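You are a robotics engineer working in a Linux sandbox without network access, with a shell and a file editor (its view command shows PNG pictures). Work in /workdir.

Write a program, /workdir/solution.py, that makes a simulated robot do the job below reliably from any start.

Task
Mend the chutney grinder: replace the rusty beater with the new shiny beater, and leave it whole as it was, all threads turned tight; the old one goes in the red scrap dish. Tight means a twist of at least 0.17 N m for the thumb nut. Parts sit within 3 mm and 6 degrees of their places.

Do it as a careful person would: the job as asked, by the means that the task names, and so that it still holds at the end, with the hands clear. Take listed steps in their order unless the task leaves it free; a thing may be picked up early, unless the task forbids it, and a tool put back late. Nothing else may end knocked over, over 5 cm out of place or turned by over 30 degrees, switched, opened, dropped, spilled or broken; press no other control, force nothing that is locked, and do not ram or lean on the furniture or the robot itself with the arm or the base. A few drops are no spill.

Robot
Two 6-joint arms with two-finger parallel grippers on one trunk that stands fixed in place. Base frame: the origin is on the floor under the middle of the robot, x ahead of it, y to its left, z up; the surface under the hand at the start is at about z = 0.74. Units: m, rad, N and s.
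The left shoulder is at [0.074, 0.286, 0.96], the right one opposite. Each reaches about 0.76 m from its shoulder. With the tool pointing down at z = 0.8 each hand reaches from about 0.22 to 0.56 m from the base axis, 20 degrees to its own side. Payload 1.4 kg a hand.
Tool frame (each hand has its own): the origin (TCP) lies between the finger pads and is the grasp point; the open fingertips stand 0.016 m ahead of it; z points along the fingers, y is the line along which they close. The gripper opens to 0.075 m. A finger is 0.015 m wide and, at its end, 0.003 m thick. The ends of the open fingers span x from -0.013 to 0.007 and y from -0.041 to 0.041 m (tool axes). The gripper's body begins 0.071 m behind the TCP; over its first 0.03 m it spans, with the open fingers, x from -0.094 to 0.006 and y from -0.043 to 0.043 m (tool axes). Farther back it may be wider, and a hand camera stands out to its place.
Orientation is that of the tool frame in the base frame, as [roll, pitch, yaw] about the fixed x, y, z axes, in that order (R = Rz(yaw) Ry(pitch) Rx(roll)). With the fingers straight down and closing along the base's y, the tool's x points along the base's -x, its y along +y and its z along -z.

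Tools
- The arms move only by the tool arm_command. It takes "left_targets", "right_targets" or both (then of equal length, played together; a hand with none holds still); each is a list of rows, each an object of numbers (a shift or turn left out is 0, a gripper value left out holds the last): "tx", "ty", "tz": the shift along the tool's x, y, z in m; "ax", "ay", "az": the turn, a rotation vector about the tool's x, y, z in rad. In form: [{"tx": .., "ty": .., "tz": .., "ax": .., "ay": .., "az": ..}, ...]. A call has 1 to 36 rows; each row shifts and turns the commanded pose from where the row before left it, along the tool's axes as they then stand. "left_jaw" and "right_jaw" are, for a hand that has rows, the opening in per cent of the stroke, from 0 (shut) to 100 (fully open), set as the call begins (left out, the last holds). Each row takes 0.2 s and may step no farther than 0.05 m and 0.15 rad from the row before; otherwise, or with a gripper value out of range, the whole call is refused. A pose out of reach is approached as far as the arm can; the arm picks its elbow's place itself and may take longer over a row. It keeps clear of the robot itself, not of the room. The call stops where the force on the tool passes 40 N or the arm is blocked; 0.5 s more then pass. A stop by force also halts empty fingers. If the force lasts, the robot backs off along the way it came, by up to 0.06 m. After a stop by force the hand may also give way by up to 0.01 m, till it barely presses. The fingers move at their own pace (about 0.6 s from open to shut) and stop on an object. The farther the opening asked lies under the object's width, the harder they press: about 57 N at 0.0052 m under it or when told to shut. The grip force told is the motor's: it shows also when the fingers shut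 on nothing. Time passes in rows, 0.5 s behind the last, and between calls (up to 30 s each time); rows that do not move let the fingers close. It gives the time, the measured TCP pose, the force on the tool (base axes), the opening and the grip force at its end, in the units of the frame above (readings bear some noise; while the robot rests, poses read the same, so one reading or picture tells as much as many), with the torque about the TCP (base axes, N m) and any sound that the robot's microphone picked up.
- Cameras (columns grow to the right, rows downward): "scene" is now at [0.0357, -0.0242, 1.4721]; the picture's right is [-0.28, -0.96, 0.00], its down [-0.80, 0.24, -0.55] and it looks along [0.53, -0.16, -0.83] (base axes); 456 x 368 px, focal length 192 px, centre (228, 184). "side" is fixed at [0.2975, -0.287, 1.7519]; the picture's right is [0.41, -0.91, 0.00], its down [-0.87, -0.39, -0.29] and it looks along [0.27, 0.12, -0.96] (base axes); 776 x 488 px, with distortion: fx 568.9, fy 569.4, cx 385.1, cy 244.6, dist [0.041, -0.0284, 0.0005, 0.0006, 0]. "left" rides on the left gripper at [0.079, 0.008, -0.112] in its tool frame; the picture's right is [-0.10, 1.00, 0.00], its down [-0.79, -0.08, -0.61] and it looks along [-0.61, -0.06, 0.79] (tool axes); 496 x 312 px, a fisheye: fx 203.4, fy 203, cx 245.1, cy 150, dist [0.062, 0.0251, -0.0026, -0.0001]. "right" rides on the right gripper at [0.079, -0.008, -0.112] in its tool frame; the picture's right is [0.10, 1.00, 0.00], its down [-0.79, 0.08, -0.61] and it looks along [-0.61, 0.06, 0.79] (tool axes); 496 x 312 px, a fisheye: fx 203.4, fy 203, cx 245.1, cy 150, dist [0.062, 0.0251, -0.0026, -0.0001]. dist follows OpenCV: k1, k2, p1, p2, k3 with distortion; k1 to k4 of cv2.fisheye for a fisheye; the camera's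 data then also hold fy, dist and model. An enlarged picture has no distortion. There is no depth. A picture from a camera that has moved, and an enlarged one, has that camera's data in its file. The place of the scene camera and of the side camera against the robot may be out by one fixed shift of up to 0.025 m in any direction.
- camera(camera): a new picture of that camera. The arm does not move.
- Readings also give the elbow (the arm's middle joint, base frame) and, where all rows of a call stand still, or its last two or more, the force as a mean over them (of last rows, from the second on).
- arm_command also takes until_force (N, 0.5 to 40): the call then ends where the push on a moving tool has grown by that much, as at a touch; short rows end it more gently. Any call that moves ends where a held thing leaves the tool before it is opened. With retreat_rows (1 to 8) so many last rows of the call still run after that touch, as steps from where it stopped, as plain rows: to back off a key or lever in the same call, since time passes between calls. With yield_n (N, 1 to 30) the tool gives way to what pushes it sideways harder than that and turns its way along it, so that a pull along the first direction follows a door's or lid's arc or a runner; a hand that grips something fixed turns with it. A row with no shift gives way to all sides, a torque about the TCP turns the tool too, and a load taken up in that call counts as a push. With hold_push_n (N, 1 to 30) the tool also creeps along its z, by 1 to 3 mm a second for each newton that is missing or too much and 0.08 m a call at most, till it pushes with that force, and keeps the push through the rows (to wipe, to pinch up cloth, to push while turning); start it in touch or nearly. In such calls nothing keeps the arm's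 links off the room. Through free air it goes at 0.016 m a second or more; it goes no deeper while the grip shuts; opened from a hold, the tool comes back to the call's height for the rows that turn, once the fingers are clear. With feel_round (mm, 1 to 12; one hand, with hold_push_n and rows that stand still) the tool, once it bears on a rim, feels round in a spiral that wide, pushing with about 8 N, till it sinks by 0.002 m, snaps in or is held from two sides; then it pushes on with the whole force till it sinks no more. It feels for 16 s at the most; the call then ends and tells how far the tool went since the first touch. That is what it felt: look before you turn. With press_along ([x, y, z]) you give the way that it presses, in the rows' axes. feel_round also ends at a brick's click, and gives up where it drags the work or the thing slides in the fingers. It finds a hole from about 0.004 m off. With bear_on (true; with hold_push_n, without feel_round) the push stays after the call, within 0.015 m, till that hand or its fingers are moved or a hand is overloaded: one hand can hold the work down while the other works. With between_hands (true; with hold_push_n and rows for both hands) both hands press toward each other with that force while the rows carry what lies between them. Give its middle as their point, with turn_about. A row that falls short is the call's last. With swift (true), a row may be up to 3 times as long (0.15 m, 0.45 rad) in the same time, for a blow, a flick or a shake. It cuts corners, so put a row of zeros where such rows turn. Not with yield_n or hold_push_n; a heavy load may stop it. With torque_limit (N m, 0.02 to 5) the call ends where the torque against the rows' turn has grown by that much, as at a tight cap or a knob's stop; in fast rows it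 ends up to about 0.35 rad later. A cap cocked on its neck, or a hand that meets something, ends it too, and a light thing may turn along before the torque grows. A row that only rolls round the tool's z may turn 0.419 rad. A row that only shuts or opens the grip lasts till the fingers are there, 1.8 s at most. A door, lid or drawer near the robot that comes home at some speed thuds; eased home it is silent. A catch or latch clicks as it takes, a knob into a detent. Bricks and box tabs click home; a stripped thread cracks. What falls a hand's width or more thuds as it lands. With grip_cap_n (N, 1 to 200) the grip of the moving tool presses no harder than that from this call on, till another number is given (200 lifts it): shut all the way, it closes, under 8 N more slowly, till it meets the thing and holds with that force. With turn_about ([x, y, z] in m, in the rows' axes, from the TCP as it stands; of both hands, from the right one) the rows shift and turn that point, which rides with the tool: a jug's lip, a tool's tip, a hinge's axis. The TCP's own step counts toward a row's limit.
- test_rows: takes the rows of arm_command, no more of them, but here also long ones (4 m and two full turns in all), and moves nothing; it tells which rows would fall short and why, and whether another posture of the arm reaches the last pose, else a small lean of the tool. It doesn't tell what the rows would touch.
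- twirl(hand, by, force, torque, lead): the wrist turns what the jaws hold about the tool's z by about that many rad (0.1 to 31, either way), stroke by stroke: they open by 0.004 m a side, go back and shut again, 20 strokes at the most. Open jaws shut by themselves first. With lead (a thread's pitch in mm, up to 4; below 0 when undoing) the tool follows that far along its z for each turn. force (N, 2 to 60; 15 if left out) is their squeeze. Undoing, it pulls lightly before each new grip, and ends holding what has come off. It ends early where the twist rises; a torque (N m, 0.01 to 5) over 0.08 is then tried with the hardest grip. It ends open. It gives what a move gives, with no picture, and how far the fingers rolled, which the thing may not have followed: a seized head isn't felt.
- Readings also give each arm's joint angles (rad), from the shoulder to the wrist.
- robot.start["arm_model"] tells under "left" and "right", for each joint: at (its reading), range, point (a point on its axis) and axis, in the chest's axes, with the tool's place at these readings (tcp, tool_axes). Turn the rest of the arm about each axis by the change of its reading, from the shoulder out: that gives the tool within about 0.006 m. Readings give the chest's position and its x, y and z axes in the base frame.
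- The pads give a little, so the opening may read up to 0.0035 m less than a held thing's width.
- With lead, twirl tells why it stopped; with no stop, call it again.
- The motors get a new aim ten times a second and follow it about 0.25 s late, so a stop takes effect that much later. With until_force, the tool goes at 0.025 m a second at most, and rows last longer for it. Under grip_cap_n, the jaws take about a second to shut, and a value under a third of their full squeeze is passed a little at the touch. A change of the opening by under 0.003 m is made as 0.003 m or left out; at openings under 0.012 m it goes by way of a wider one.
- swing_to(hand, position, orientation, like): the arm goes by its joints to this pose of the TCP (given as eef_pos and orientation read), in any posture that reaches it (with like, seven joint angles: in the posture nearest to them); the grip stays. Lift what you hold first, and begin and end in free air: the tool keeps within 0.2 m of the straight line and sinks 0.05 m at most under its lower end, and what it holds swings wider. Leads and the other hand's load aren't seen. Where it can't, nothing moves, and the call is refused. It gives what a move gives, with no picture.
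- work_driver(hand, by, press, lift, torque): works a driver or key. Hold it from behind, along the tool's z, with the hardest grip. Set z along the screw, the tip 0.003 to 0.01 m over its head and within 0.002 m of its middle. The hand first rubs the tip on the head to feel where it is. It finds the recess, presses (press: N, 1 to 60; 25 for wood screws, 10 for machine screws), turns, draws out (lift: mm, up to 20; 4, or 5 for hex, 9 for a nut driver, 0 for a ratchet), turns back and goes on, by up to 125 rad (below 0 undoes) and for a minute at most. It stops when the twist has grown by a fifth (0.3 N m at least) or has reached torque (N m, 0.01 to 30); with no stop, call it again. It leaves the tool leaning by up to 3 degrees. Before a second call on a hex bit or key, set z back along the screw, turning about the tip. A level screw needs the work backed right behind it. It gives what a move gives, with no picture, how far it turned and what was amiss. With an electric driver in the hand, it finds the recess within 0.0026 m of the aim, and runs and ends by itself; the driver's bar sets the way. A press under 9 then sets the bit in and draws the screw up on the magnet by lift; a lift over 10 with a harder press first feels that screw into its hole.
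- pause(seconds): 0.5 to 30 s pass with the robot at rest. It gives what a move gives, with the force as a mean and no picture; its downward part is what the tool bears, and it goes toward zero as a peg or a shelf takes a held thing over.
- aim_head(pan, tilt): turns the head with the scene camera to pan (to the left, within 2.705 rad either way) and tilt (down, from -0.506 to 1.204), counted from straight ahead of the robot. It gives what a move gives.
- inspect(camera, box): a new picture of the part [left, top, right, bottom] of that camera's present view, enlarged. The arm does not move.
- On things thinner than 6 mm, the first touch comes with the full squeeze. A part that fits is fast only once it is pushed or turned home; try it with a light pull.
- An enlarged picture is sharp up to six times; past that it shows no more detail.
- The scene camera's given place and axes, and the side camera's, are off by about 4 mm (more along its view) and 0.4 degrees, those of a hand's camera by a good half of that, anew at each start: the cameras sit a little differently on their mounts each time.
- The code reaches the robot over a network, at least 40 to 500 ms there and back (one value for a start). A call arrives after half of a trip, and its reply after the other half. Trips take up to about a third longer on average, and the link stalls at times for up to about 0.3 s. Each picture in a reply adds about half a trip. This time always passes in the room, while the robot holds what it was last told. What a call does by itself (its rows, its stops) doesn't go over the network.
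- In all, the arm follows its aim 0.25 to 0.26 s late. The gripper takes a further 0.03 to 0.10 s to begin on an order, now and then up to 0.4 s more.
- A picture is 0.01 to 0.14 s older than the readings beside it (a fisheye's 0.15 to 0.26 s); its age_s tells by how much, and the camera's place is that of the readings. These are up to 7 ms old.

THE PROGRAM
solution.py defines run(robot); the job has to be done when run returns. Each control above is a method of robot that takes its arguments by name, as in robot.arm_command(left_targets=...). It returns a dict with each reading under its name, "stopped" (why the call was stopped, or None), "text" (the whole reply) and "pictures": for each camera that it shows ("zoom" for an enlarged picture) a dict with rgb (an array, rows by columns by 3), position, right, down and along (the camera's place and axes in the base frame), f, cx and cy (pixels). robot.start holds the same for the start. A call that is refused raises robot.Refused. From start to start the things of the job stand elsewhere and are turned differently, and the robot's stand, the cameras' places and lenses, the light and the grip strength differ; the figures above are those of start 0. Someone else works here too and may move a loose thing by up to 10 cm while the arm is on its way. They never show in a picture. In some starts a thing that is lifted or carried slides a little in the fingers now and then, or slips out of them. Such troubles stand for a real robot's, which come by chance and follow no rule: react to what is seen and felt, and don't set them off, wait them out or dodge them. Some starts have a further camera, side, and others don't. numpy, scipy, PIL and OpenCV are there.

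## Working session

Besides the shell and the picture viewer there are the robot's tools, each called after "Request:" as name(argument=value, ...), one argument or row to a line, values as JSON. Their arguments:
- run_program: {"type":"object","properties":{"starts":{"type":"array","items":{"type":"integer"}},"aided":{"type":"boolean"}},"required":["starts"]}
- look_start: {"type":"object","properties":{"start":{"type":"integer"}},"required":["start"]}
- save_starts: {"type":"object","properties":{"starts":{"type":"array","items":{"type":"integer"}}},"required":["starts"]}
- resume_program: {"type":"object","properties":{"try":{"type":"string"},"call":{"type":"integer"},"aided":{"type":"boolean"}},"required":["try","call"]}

Start 0 reads:
t: 0.0
left_eef_pos: [0.2674, 0.0571, 1.0048]
left_orientation: [3.135, 0.0, 3.136]
left_ft_force: [-0.6, 0.5, -0.7]
left_torque: [0.0, -0.01, 0.03]
left_width: 0.075
left_grip_force: 0.1
left_joint angles: [0.771, 0.312, 0.0, 1.365, 1.471, 1.576, 0.766]
left_elbow: [0.1321, 0.2291, 1.2109]
right_eef_pos: [0.3116, -0.2855, 1.0048]
right_orientation: [3.136, 0.0, -3.138]
right_ft_force: [-0.9, -0.5, -0.9]
right_torque: [0.01, 0.04, 0.01]
right_width: 0.075
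right_grip_force: 0.1
right_joint angles: [0.047, 0.094, 0.0, 1.628, 1.419, 1.566, 0.044]
right_elbow: [0.1051, -0.2978, 1.2229]
chest position: [0.0001, 0.0001, 0.96]
chest axes: [[1.0, -0.0002, 0.0], [0.0002, 1.0, 0.0], [0.0, 0.0, 1.0]]
head pan, tilt: [-0.288, 0.983]
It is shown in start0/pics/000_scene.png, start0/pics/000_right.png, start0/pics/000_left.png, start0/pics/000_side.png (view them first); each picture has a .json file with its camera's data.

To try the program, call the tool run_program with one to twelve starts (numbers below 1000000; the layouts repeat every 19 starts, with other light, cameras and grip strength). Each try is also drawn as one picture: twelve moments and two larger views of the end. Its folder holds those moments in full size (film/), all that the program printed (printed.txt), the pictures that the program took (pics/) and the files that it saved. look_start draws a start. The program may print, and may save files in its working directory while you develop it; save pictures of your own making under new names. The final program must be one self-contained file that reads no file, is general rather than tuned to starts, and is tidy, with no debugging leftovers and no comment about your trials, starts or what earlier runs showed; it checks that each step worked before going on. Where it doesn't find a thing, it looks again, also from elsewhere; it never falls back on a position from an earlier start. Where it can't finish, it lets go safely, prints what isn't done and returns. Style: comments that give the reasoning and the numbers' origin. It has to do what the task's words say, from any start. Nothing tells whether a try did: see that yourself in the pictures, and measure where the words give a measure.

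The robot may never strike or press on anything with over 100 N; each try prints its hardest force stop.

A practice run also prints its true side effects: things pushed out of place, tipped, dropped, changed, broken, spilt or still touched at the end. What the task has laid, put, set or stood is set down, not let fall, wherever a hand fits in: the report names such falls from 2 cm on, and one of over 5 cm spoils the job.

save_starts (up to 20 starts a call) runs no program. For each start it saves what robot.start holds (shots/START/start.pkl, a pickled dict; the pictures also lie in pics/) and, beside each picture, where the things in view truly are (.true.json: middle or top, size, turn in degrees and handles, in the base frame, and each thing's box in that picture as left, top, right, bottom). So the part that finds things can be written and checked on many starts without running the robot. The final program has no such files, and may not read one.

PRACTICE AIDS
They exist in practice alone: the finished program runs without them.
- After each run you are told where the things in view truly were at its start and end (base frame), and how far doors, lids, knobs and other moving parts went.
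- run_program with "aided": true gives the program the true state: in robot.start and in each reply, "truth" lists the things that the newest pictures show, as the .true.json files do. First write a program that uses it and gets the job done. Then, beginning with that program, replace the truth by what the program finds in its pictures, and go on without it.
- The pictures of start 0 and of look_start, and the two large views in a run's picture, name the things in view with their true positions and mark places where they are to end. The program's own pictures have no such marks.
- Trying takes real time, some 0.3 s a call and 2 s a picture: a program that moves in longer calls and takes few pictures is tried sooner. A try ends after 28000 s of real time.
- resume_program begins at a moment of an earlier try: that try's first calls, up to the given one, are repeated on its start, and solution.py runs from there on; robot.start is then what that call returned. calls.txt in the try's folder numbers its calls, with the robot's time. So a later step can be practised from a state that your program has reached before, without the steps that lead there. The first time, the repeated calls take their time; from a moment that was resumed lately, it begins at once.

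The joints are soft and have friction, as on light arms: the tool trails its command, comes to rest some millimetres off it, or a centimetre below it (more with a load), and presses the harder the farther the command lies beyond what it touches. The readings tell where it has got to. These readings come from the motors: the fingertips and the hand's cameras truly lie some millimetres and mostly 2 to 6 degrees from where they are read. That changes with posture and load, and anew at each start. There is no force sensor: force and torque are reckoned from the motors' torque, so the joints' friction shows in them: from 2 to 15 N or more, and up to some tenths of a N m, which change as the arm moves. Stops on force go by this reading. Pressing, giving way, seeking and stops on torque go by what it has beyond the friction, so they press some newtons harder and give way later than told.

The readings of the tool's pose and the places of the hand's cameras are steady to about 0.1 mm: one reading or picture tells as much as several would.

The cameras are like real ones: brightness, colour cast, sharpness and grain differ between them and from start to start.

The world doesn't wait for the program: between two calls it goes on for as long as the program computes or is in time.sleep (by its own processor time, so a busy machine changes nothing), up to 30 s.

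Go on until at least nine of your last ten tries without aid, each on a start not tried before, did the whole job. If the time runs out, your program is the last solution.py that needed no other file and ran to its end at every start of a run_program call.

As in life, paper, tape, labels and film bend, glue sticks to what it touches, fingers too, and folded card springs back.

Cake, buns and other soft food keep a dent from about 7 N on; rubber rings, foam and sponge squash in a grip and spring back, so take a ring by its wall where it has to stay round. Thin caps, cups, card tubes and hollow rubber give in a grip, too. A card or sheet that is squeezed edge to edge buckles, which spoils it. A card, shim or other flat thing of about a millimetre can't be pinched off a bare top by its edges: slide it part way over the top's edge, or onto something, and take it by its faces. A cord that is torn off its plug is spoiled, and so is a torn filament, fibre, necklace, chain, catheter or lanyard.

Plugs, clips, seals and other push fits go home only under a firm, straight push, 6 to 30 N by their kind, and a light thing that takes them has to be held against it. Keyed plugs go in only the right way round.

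```bash
cd /workdir; ls -laR . | head -50; for f in start0/pics/*.json; do echo $f; cat $f; echo; done; nproc; free -g; python3 -c "import numpy, scipy, cv2, PIL; print(numpy.__version__, scipy.__version__, cv2.__version__, PIL.__version__)"; pip list 2>/dev/null
```

```text
.:
total 16
drwxr-xr-x  4 agent agent 4096 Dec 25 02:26 .
drwxr-xr-x 22 root  root  4096 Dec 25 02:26 ..
drwxr-xr-x  2 agent agent 4096 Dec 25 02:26 pics
drwxr-xr-x  3 agent agent 4096 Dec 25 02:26 start0

./pics:
total 8
drwxr-xr-x 2 agent agent 4096 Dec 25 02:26 .
drwxr-xr-x 4 agent agent 4096 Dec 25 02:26 ..

./start0:
total 12
drwxr-xr-x 3 agent agent 4096 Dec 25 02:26 .
drwxr-xr-x 4 agent agent 4096 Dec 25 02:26 ..
drwxr-xr-x 2 agent agent 4096 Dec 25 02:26 pics

./start0/pics:
total 1224
drwxr-xr-x 2 agent agent   4096 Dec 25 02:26 .
drwxr-xr-x 3 agent agent   4096 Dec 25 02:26 ..
-rw-r--r-- 1 agent agent    274 Jan  1  1970 000_left.json
-rw-r--r-- 1 agent agent 225766 Jan  1  1970 000_left.png
-rw-r--r-- 1 agent agent    272 Jan  1  1970 000_right.json
-rw-r--r-- 1 agent agent 210915 Jan  1  1970 000_right.png
-rw-r--r-- 1 agent agent    199 Jan  1  1970 000_scene.json
-rw-r--r-- 1 agent agent 222424 Jan  1  1970 000_scene.png
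-rw-r--r-- 1 agent agent    275 Jan  1  1970 000_side.json
-rw-r--r-- 1 agent agent 558398 Jan  1  1970 000_side.png
start0/pics/000_left.json
{"position": [0.188, 0.0646, 1.1177], "right": [0.1038, 0.9945, 0.0076], "down": [0.7875, -0.0869, 0.6101], "along": [0.6074, -0.0574, -0.7923], "f": 203.4, "cx": 245.1, "cy": 150.0, "fy": 203.0, "dist": [0.062, 0.0251, -0.0026, -0.0001], "model": "fisheye", "age_s": 0.214}
start0/pics/000_right.json
{"position": [0.2321, -0.2949, 1.1167], "right": [-0.0999, 0.995, 0.006], "down": [0.7879, 0.0754, 0.6112], "along": [0.6077, 0.0658, -0.7914], "f": 203.4, "cx": 245.1, "cy": 150.0, "fy": 203.0, "dist": [0.062, 0.0251, -0.0026, -0.0001], "model": "fisheye", "age_s": 0.18}
start0/pics/000_scene.json
{"position": [0.0357, -0.0242, 1.4721], "right": [-0.2835, -0.959, 0.0], "down": [-0.7982, 0.2359, -0.5543], "along": [0.5316, -0.1571, -0.8323], "f": 192.2, "cx": 228.0, "cy": 184.0, "age_s": 0.039}
start0/pics/000_side.json
{"position": [0.2975, -0.287, 1.7519], "right": [0.4069, -0.9135, 0.0], "down": [-0.8731, -0.3889, -0.2941], "along": [0.2687, 0.1197, -0.9558], "f": 568.9, "cx": 385.1, "cy": 244.6, "fy": 569.4, "dist": [0.041, -0.0284, 0.0005, 0.0006, 0], "model": "radial", "age_s": 0.039}
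2
               total        used        free      shared  buff/cache   available
Mem:               3           0           3           0           0           3
Swap:              0           0           0
2.3.5 1.16.1 4.12.0 12.3.0
```

View /workdir/start0/pics/000_scene.png

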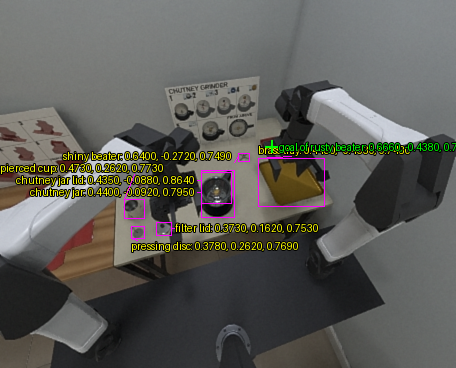

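View /workdir/start0/pics/000_side.png

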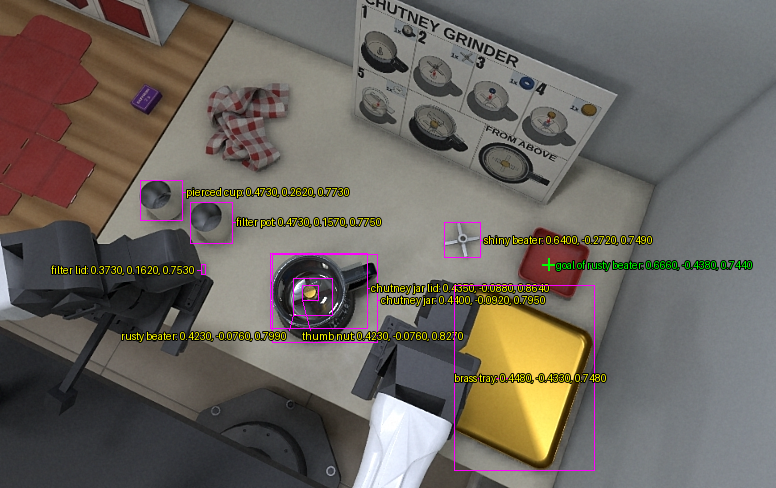

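View /workdir/start0/pics/000_left.png

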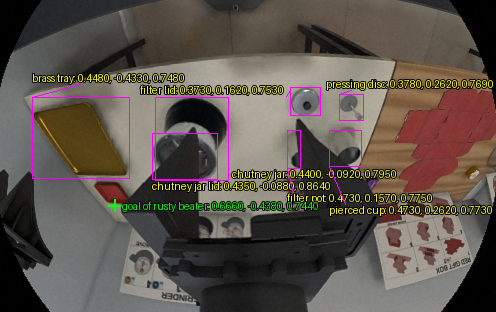

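View /workdir/start0/pics/000_right.png

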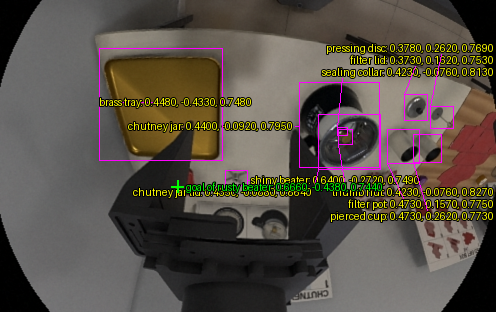

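Request:
save_starts(
  starts=[0,1,2,3,4,5,6,7,8,9,10,11,12,13,14,15,16,17,18],
)

```text
shots/0: start.pkl, pics/000_scene.true.json, pics/000_right.true.json, pics/000_left.true.json, pics/000_side.true.json
shots/1: start.pkl, pics/000_scene.true.json, pics/000_right.true.json, pics/000_left.true.json, pics/000_side.true.json
shots/2: start.pkl, pics/000_scene.true.json, pics/000_right.true.json, pics/000_left.true.json, pics/000_side.true.json
shots/3: start.pkl, pics/000_scene.true.json, pics/000_right.true.json, pics/000_left.true.json, pics/000_side.true.json
shots/4: start.pkl, pics/000_scene.true.json, pics/000_right.true.json, pics/000_left.true.json, pics/000_side.true.json
shots/5: start.pkl, pics/000_scene.true.json, pics/000_right.true.json, pics/000_left.true.json, pics/000_side.true.json
shots/6: start.pkl, pics/000_scene.true.json, pics/000_right.true.json, pics/000_left.true.json, pics/000_side.true.json
shots/7: start.pkl, pics/000_scene.true.json, pics/000_right.true.json, pics/000_left.true.json, pics/000_side.true.json
shots/8: start.pkl, pics/000_scene.true.json, pics/000_right.true.json, pics/000_left.true.json, pics/000_side.true.json
shots/9: start.pkl, pics/000_scene.true.json, pics/000_right.true.json, pics/000_left.true.json, pics/000_side.true.json
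shots/10: start.pkl, pics/000_scene.true.json, pics/000_right.true.json, pics/000_left.true.json, pics/000_side.true.json
shots/11: start.pkl, pics/000_scene.true.json, pics/000_right.true.json, pics/000_left.true.json, pics/000_side.true.json
shots/12: start.pkl, pics/000_scene.true.json, pics/000_right.true.json, pics/000_left.true.json, pics/000_side.true.json
shots/13: start.pkl, pics/000_scene.true.json, pics/000_right.true.json, pics/000_left.true.json, pics/000_side.true.json
shots/14: start.pkl, pics/000_scene.true.json, pics/000_right.true.json, pics/000_left.true.json, pics/000_side.true.json
shots/15: start.pkl, pics/000_scene.true.json, pics/000_right.true.json, pics/000_left.true.json, pics/000_side.true.json
shots/16: start.pkl, pics/000_scene.true.json, pics/000_right.true.json, pics/000_left.true.json, pics/000_side.true.json
shots/17: start.pkl, pics/000_scene.true.json, pics/000_right.true.json, pics/000_left.true.json, pics/000_side.true.json
shots/18: start.pkl, pics/000_scene.true.json, pics/000_right.true.json, pics/000_left.true.json, pics/000_side.true.json
```

```bash
cd /workdir; ls -la shots/0 shots/0/pics; cat shots/0/pics/000_side.true.json; echo; cat shots/0/pics/000_right.true.json; python3 -c "
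import pickle
d=pickle.load(open('shots/0/start.pkl','rb'))
for k,v in d.items():
    if k!='pictures': print(k, v)
    else:
        for c,p in v.items(): print(c, {a:(b.shape if a=='rgb' else b) for a,b in p.items()})
"
```

```text
shots/0:
total 2528
drwxr-xr-x  3 agent agent    4096 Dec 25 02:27 .
drwxr-xr-x 21 agent agent    4096 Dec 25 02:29 ..
drwxr-xr-x  2 agent agent    4096 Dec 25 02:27 pics
-rw-r--r--  1 agent agent 2573394 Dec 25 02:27 start.pkl

shots/0/pics:
total 1224
drwxr-xr-x 2 agent agent   4096 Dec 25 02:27 .
drwxr-xr-x 3 agent agent   4096 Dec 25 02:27 ..
-rw-r--r-- 1 agent agent    274 Jan  1  1970 000_left.json
-rw-r--r-- 1 agent agent 219937 Jan  1  1970 000_left.png
-rw-r--r-- 1 agent agent   1972 Jan  1  1970 000_left.true.json
-rw-r--r-- 1 agent agent    272 Jan  1  1970 000_right.json
-rw-r--r-- 1 agent agent 201131 Jan  1  1970 000_right.png
-rw-r--r-- 1 agent agent   2060 Jan  1  1970 000_right.true.json
-rw-r--r-- 1 agent agent    199 Jan  1  1970 000_scene.json
-rw-r--r-- 1 agent agent 217817 Jan  1  1970 000_scene.png
-rw-r--r-- 1 agent agent   1977 Jan  1  1970 000_scene.true.json
-rw-r--r-- 1 agent agent    275 Jan  1  1970 000_side.json
-rw-r--r-- 1 agent agent 564228 Jan  1  1970 000_side.png
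-rw-r--r-- 1 agent agent   2035 Jan  1  1970 000_side.true.json
{"time_s": 0.0, "things": [{"name": "chutney jar", "centre": [0.44, -0.092, 0.795], "size": [0.186, 0.14, 0.111], "yaw": -46.0, "tilt": 0, "foot_top_z": [0.74, 0.851], "handles": [[0.497, -0.152, 0.817]], "box": [272, 254, 377, 342]}, {"name": "shiny beater", "centre": [0.64, -0.272, 0.749], "size": [0.068, 0.068, 0.018], "yaw": -55.0, "tilt": 0, "foot_top_z": [0.74, 0.758], "box": [444, 222, 480, 257]}, {"name": "sealing collar", "centre": [0.423, -0.076, 0.813], "size": [0.02, 0.019, 0.01], "yaw": -46.0, "tilt": 0, "foot_top_z": [0.808, 0.818]}, {"name": "thumb nut", "centre": [0.423, -0.076, 0.827], "size": [0.024, 0.024, 0.018], "yaw": -46.0, "tilt": 0, "foot_top_z": [0.818, 0.836], "box": [302, 285, 318, 300]}, {"name": "chutney jar lid", "centre": [0.435, -0.088, 0.864], "size": [0.158, 0.124, 0.04], "yaw": -46.0, "tilt": 0, "foot_top_z": [0.844, 0.884], "handles": [[0.423, -0.076, 0.873]], "box": [270, 253, 367, 328]}, {"name": "rusty beater", "centre": [0.423, -0.076, 0.799], "size": [0.068, 0.068, 0.018], "yaw": -46.0, "tilt": 0, "foot_top_z": [0.79, 0.808], "box": [293, 278, 332, 315]}, {"name": "scrap dish", "top": [0.666, -0.438, 0.744], "size": [0.093, 0.093], "yaw": 180.0}, {"name": "filter lid", "centre": [0.373, 0.162, 0.753], "size": [0.062, 0.062, 0.026], "yaw": -90.0, "tilt": 0, "foot_top_z": [0.74, 0.766], "box": [201, 264, 205, 274]}, {"name": "brass tray", "centre": [0.448, -0.433, 0.748], "size": [0.235, 0.25, 0.016], "yaw": -90.0, "tilt": 0, "foot_top_z": [0.74, 0.756], "box": [454, 285, 594, 470]}, {"name": "filter pot", "centre": [0.473, 0.157, 0.775], "size": [0.056, 0.056, 0.07], "yaw": -90.0, "tilt": 0, "foot_top_z": [0.74, 0.81], "box": [190, 202, 232, 243]}, {"name": "pressing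 disc", "centre": [0.378, 0.262, 0.769], "size": [0.041, 0.041, 0.059], "yaw": -90.0, "tilt": 0, "foot_top_z": [0.74, 0.799]}, {"name": "pierced cup", "centre": [0.473, 0.262, 0.773], "size": [0.056, 0.056, 0.066], "yaw": -90.0, "tilt": 0, "foot_top_z": [0.74, 0.806], "box": [140, 180, 182, 220]}]}
{"time_s": 0.0, "things": [{"name": "chutney jar", "centre": [0.44, -0.092, 0.795], "size": [0.186, 0.14, 0.111], "yaw": -46.0, "tilt": 0, "foot_top_z": [0.74, 0.851], "handles": [[0.497, -0.152, 0.817]], "box": [299, 82, 379, 167]}, {"name": "shiny beater", "centre": [0.64, -0.272, 0.749], "size": [0.068, 0.068, 0.018], "yaw": -55.0, "tilt": 0, "foot_top_z": [0.74, 0.758], "box": [225, 170, 247, 185]}, {"name": "sealing collar", "centre": [0.423, -0.076, 0.813], "size": [0.02, 0.019, 0.01], "yaw": -46.0, "tilt": 0, "foot_top_z": [0.808, 0.818], "box": [337, 127, 347, 135]}, {"name": "thumb nut", "centre": [0.423, -0.076, 0.827], "size": [0.024, 0.024, 0.018], "yaw": -46.0, "tilt": 0, "foot_top_z": [0.818, 0.836], "box": [338, 129, 352, 144]}, {"name": "chutney jar lid", "centre": [0.435, -0.088, 0.864], "size": [0.158, 0.124, 0.04], "yaw": -46.0, "tilt": 0, "foot_top_z": [0.844, 0.884], "handles": [[0.423, -0.076, 0.873]], "box": [318, 114, 380, 169]}, {"name": "rusty beater", "centre": [0.423, -0.076, 0.799], "size": [0.068, 0.068, 0.018], "yaw": -46.0, "tilt": 0, "foot_top_z": [0.79, 0.808]}, {"name": "scrap dish", "top": [0.666, -0.438, 0.744], "size": [0.093, 0.093], "yaw": 180.0}, {"name": "filter lid", "centre": [0.373, 0.162, 0.753], "size": [0.062, 0.062, 0.026], "yaw": -90.0, "tilt": 0, "foot_top_z": [0.74, 0.766], "box": [404, 94, 427, 120]}, {"name": "brass tray", "centre": [0.448, -0.433, 0.748], "size": [0.235, 0.25, 0.016], "yaw": -90.0, "tilt": 0, "foot_top_z":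 [0.74, 0.756], "box": [99, 48, 222, 160]}, {"name": "filter pot", "centre": [0.473, 0.157, 0.775], "size": [0.056, 0.056, 0.07], "yaw": -90.0, "tilt": 0, "foot_top_z": [0.74, 0.81], "box": [387, 129, 419, 163]}, {"name": "pressing disc", "centre": [0.378, 0.262, 0.769], "size": [0.041, 0.041, 0.059], "yaw": -90.0, "tilt": 0, "foot_top_z": [0.74, 0.799], "box": [430, 106, 453, 128]}, {"name": "pierced cup", "centre": [0.473, 0.262, 0.773], "size": [0.056, 0.056, 0.066], "yaw": -90.0, "tilt": 0, "foot_top_z": [0.74, 0.806], "box": [413, 134, 441, 162]}]}stopped None
text t: 0.0
left_eef_pos: [0.2674, 0.0571, 1.0048]
left_orientation: [3.135, 0.0, 3.136]
left_ft_force: [-0.6, 0.5, -0.7]
left_torque: [0.0, -0.01, 0.03]
left_width: 0.075
left_grip_force: 0.1
left_joint angles: [0.771, 0.312, 0.0, 1.365, 1.471, 1.576, 0.766]
left_elbow: [0.1321, 0.2291, 1.2109]
right_eef_pos: [0.3116, -0.2855, 1.0048]
right_orientation: [3.136, 0.0, -3.138]
right_ft_force: [-0.9, -0.5, -0.9]
right_torque: [0.01, 0.04, 0.01]
right_width: 0.075
right_grip_force: 0.1
right_joint angles: [0.047, 0.094, 0.0, 1.628, 1.419, 1.566, 0.044]
right_elbow: [0.1051, -0.2978, 1.2229]
chest position: [0.0001, 0.0001, 0.96]
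chest axes: [[1.0, -0.0002, 0.0], [0.0002, 1.0, 0.0], [0.0, 0.0, 1.0]]
head pan, tilt: [-0.288, 0.983]
t 0.0
left_eef_pos [0.2674, 0.0571, 1.0048]
left_orientation [3.135, 0.0, 3.136]
left_ft_force [-0.6, 0.5, -0.7]
left_torque [0.0, -0.01, 0.03]
left_width 0.075
left_grip_force 0.1
left_joint angles [0.771, 0.312, 0.0, 1.365, 1.471, 1.576, 0.766]
left_elbow [0.1321, 0.2291, 1.2109]
right_eef_pos [0.3116, -0.2855, 1.0048]
right_orientation [3.136, 0.0, -3.138]
right_ft_force [-0.9, -0.5, -0.9]
right_torque [0.01, 0.04, 0.01]
right_width 0.075
right_grip_force 0.1
right_joint angles [0.047, 0.094, 0.0, 1.628, 1.419, 1.566, 0.044]
right_elbow [0.1051, -0.2978, 1.2229]
chest position [0.0001, 0.0001, 0.96]
chest axes [[1.0, -0.0002, 0.0], [0.0002, 1.0, 0.0], [0.0, 0.0, 1.0]]
head pan, tilt [-0.288, 0.983]
scene {'position': array([ 0.0357, -0.0242,  1.4721]), 'right': array([-0.2835, -0.959 ,  0.    ]), 'down': array([-0.7982,  0.2359, -0.5543]), 'along': array([ 0.5316, -0.1571, -0.8323]), 'f': 192.2, 'cx': 228.0, 'cy': 184.0, 'age_s': 0.039, 'rgb': (368, 456, 3)}
right {'position': array([ 0.2321, -0.2949,  1.1167]), 'right': array([-0.0999,  0.995 ,  0.006 ]), 'down': array([0.7879, 0.0754, 0.6112]), 'along': array([ 0.6077,  0.0658, -0.7914]), 'f': 203.4, 'cx': 245.1, 'cy': 150.0, 'fy': 203.0, 'dist': array([ 0.062 ,  0.0251, -0.0026, -0.0001]), 'model': 'fisheye', 'age_s': 0.18, 'rgb': (312, 496, 3)}
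left {'position': array([0.188 , 0.0646, 1.1177]), 'right': array([0.1038, 0.9945, 0.0076]), 'down': array([ 0.7875, -0.0869,  0.6101]), 'along': array([ 0.6074, -0.0574, -0.7923]), 'f': 203.4, 'cx': 245.1, 'cy': 150.0, 'fy': 203.0, 'dist': array([ 0.062 ,  0.0251, -0.0026, -0.0001]), 'model': 'fisheye', 'age_s': 0.214, 'rgb': (312, 496, 3)}
side {'position': array([ 0.2975, -0.287 ,  1.7519]), 'right': array([ 0.4069, -0.9135,  0.    ]), 'down': array([-0.8731, -0.3889, -0.2941]), 'along': array([ 0.2687,  0.1197, -0.9558]), 'f': 568.9, 'cx': 385.1, 'cy': 244.6, 'fy': 569.4, 'dist': array([ 0.041 , -0.0284,  0.0005,  0.0006,  0.    ]), 'model': 'radial', 'age_s': 0.039, 'rgb': (488, 776, 3)}
arm_model {'left': {'at': [0.77161, 0.31206, 0.0, 1.36415, 1.47079, 1.57603, 0.76585], 'range': [[-2.58309, 3.01942], [-1.53589, 2.05949], [0.0, 0.0], [0.03491, 3.05433], [-1.53589, 1.53589], [0.03491, 3.10669], [-2.05949, 2.05949]], 'point': [[0.06, 0.3, -0.0409], [0.0743, 0.286, 0.0], [0.0743, 0.286, 0.0], [0.1324, 0.2295, 0.2512], [0.3116, 0.0552, 0.2851], [0.3397, 0.028, 0.2109], [0.3113, 0.0558, 0.1758]], 'axis': [[0.0, 0.0, -1.0], [0.6972, 0.7168, 0.0], [0.0, 0.0, 0.0], [0.6972, 0.7168, 0.0], [0.6972, 0.7168, 0.0], [0.7168, -0.6972, -0.0054], [0.0003, -0.0075, 1.0]], 'slides': [False, False, False, False, False, False, False], 'tcp': [0.2673, 0.057, 0.0448], 'tool_axes': [[-1.0, 0.0057, 0.0003], [0.0057, 1.0, 0.0075], [-0.0003, 0.0075, -1.0]]}, 'right': {'at': [0.04677, 0.0946, 0.0, 1.62874, 1.4186, 1.56539, 0.04346], 'range': [[-2.58309, 3.01942], [-1.53589, 2.05949], [0.0, 0.0], [0.03491, 3.05433], [-1.53589, 1.53589], [0.03491, 3.10669], [-2.05949, 2.05949]], 'point': [[0.06, -0.3, -0.0409], [0.08, -0.299, 0.0], [0.08, -0.299, 0.0], [0.1049, -0.2979, 0.2628], [0.3559, -0.2861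, 0.2849], [0.3953, -0.2843, 0.2109], [0.3558, -0.286, 0.1756]], 'axis': [[0.0, 0.0, 1.0], [-0.0467, 0.9989, 0.0], [0.0, 0.0, 0.0], [-0.0467, 0.9989, 0.0], [-0.0467, 0.9989, 0.0], [-0.9989, -0.0467, 0.0003], [-0.0005, 0.0054, -1.0]], 'slides': [False, False, False, False, False, False, False], 'tcp': [0.3118, -0.2854, 0.0446], 'tool_axes': [[-1.0, -0.0032, 0.0005], [-0.0032, 1.0, 0.0054], [-0.0005, 0.0054, -1.0]]}}
```

```bash
cd /workdir; cat > tab.py <<'E'
import json,glob,pickle
for s in range(19):
    T={}
    for f in glob.glob(f'shots/{s}/pics/*.true.json'):
        for t in json.load(open(f))['things']: T[t['name']]=t
    d=pickle.load(open(f'shots/{s}/start.pkl','rb'))
    print('==',s,list(d['pictures']),d['left_eef_pos'],d['right_eef_pos'],d['head pan, tilt'], d['chest position'])
    for n,t in T.items():
        if n in('sealing collar',): continue
        print('   ',n,t.get('centre',t.get('top')),t['size'],t['yaw'],t.get('foot_top_z'),t.get('handles',''))
E
python3 tab.py
```

```text
== 0 ['scene', 'right', 'left', 'side'] [0.2674, 0.0571, 1.0048] [0.3116, -0.2855, 1.0048] [-0.288, 0.983] [0.0001, 0.0001, 0.96]
    chutney jar [0.44, -0.092, 0.795] [0.186, 0.14, 0.111] -46.0 [0.74, 0.851] [[0.497, -0.152, 0.817]]
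    shiny beater [0.64, -0.272, 0.749] [0.068, 0.068, 0.018] -55.0 [0.74, 0.758] 
    thumb nut [0.423, -0.076, 0.827] [0.024, 0.024, 0.018] -46.0 [0.818, 0.836] 
    chutney jar lid [0.435, -0.088, 0.864] [0.158, 0.124, 0.04] -46.0 [0.844, 0.884] [[0.423, -0.076, 0.873]]
    rusty beater [0.423, -0.076, 0.799] [0.068, 0.068, 0.018] -46.0 [0.79, 0.808] 
    scrap dish [0.666, -0.438, 0.744] [0.093, 0.093] 180.0 None 
    filter lid [0.373, 0.162, 0.753] [0.062, 0.062, 0.026] -90.0 [0.74, 0.766] 
    brass tray [0.448, -0.433, 0.748] [0.235, 0.25, 0.016] -90.0 [0.74, 0.756] 
    filter pot [0.473, 0.157, 0.775] [0.056, 0.056, 0.07] -90.0 [0.74, 0.81] 
    pressing disc [0.378, 0.262, 0.769] [0.041, 0.041, 0.059] -90.0 [0.74, 0.799] 
    pierced cup [0.473, 0.262, 0.773] [0.056, 0.056, 0.066] -90.0 [0.74, 0.806] 
== 1 ['scene', 'right', 'left', 'side'] [0.2689, 0.0535, 1.0045] [0.3248, -0.2241, 1.0044] [-0.454, 1.018] [0.0001, 0.0001, 0.9599]
    chutney jar [0.365, -0.115, 0.795] [0.186, 0.14, 0.111] -127.0 [0.74, 0.851] [[0.315, -0.181, 0.817]]
    shiny beater [0.643, -0.143, 0.749] [0.068, 0.068, 0.018] 112.0 [0.74, 0.758] 
    thumb nut [0.379, -0.097, 0.827] [0.024, 0.024, 0.018] -127.0 [0.818, 0.836] 
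    chutney jar lid [0.369, -0.11, 0.864] [0.158, 0.124, 0.04] -127.0 [0.844, 0.884] [[0.379, -0.097, 0.873]]
    rusty beater [0.379, -0.097, 0.799] [0.068, 0.068, 0.018] -127.0 [0.79, 0.808] 
    scrap dish [0.798, -0.351, 0.744] [0.093, 0.093] -158.0 None 
    filter lid [0.373, 0.212, 0.753] [0.062, 0.062, 0.026] -90.0 [0.74, 0.766] 
    brass tray [0.448, -0.383, 0.748] [0.235, 0.25, 0.016] -90.0 [0.74, 0.756] 
    filter pot [0.473, 0.207, 0.775] [0.056, 0.056, 0.07] -90.0 [0.74, 0.81] 
    pressing disc [0.378, 0.312, 0.769] [0.041, 0.041, 0.059] -90.0 [0.74, 0.799] 
    pierced cup [0.473, 0.312, 0.773] [0.056, 0.056, 0.066] -90.0 [0.74, 0.806] 
== 2 ['scene', 'right', 'left', 'side'] [0.3074, 0.1304, 1.0046] [0.2594, -0.0888, 1.0046] [-0.086, 0.93] [-0.0001, 0.0001, 0.9601]
    chutney jar [0.485, 0.068, 0.795] [0.186, 0.14, 0.111] -97.0 [0.74, 0.851] [[0.475, -0.014, 0.817]]
    shiny beater [0.628, 0.016, 0.749] [0.068, 0.068, 0.018] -153.0 [0.74, 0.758] 
    thumb nut [0.488, 0.091, 0.827] [0.024, 0.024, 0.018] -97.0 [0.818, 0.836] 
    chutney jar lid [0.486, 0.074, 0.864] [0.158, 0.124, 0.04] -97.0 [0.844, 0.884] [[0.488, 0.091, 0.873]]
    rusty beater [0.488, 0.091, 0.799] [0.068, 0.068, 0.018] -97.0 [0.79, 0.808] 
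    scrap dish [0.772, -0.342, 0.744] [0.093, 0.093] -100.0 None 
    filter lid [0.423, 0.262, 0.753] [0.062, 0.062, 0.026] -90.0 [0.74, 0.766] 
    filter pot [0.523, 0.257, 0.775] [0.056, 0.056, 0.07] -90.0 [0.74, 0.81] 
    pressing disc [0.428, 0.362, 0.769] [0.041, 0.041, 0.059] -90.0 [0.74, 0.799] 
    pierced cup [0.523, 0.362, 0.773] [0.056, 0.056, 0.066] -90.0 [0.74, 0.806] 
    brass tray [0.498, -0.333, 0.748] [0.235, 0.25, 0.016] -90.0 [0.74, 0.756] 
== 3 ['scene', 'right', 'left', 'side'] [0.2556, 0.4647, 1.0283] [0.3099, -0.127, 1.0046] [-0.124, 0.822] [0.0, -0.0001, 0.9603]
    chutney jar [0.502, 0.072, 0.795] [0.186, 0.14, 0.111] -72.0 [0.74, 0.851] [[0.527, -0.007, 0.817]]
    shiny beater [0.59, -0.095, 0.749] [0.068, 0.068, 0.018] -92.0 [0.74, 0.758] 
    thumb nut [0.495, 0.094, 0.827] [0.024, 0.024, 0.018] -72.0 [0.818, 0.836] 
    chutney jar lid [0.5, 0.078, 0.864] [0.158, 0.124, 0.04] -72.0 [0.844, 0.884] [[0.495, 0.094, 0.873]]
    rusty beater [0.495, 0.094, 0.799] [0.068, 0.068, 0.018] -72.0 [0.79, 0.808] 
    scrap dish [0.733, -0.332, 0.744] [0.093, 0.093] 17.0 None 
    pressing disc [0.378, 0.362, 0.769] [0.041, 0.041, 0.059] -90.0 [0.74, 0.799] 
    pierced cup [0.473, 0.362, 0.773] [0.056, 0.056, 0.066] -90.0 [0.74, 0.806] Traceback (most recent call last):
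  File "/workdir/tab.py", line 10, in <module>
    print('   ',n,t.get('centre',t.get('top')),t['size'],t['yaw'],t.get('foot_top_z'),t.get('handles',''))
                                               ~^^^^^^^^
KeyError: 'size'
```

```bash
cd /workdir; python3 -c "
from PIL import Image
im=Image.open('shots/0/pics/000_side.png').crop((340,0,630,220)).resize((1450,1100),Image.LANCZOS); im.save('/tmp/a.png')
W=Image.new('RGB',(776*2,488*3))
for i in range(6): W.paste(Image.open(f'shots/{i+1}/pics/000_side.png'),(776*(i%2),488*(i//2)))
W.save('/tmp/b.png')
"
```

```text
(no output)
```

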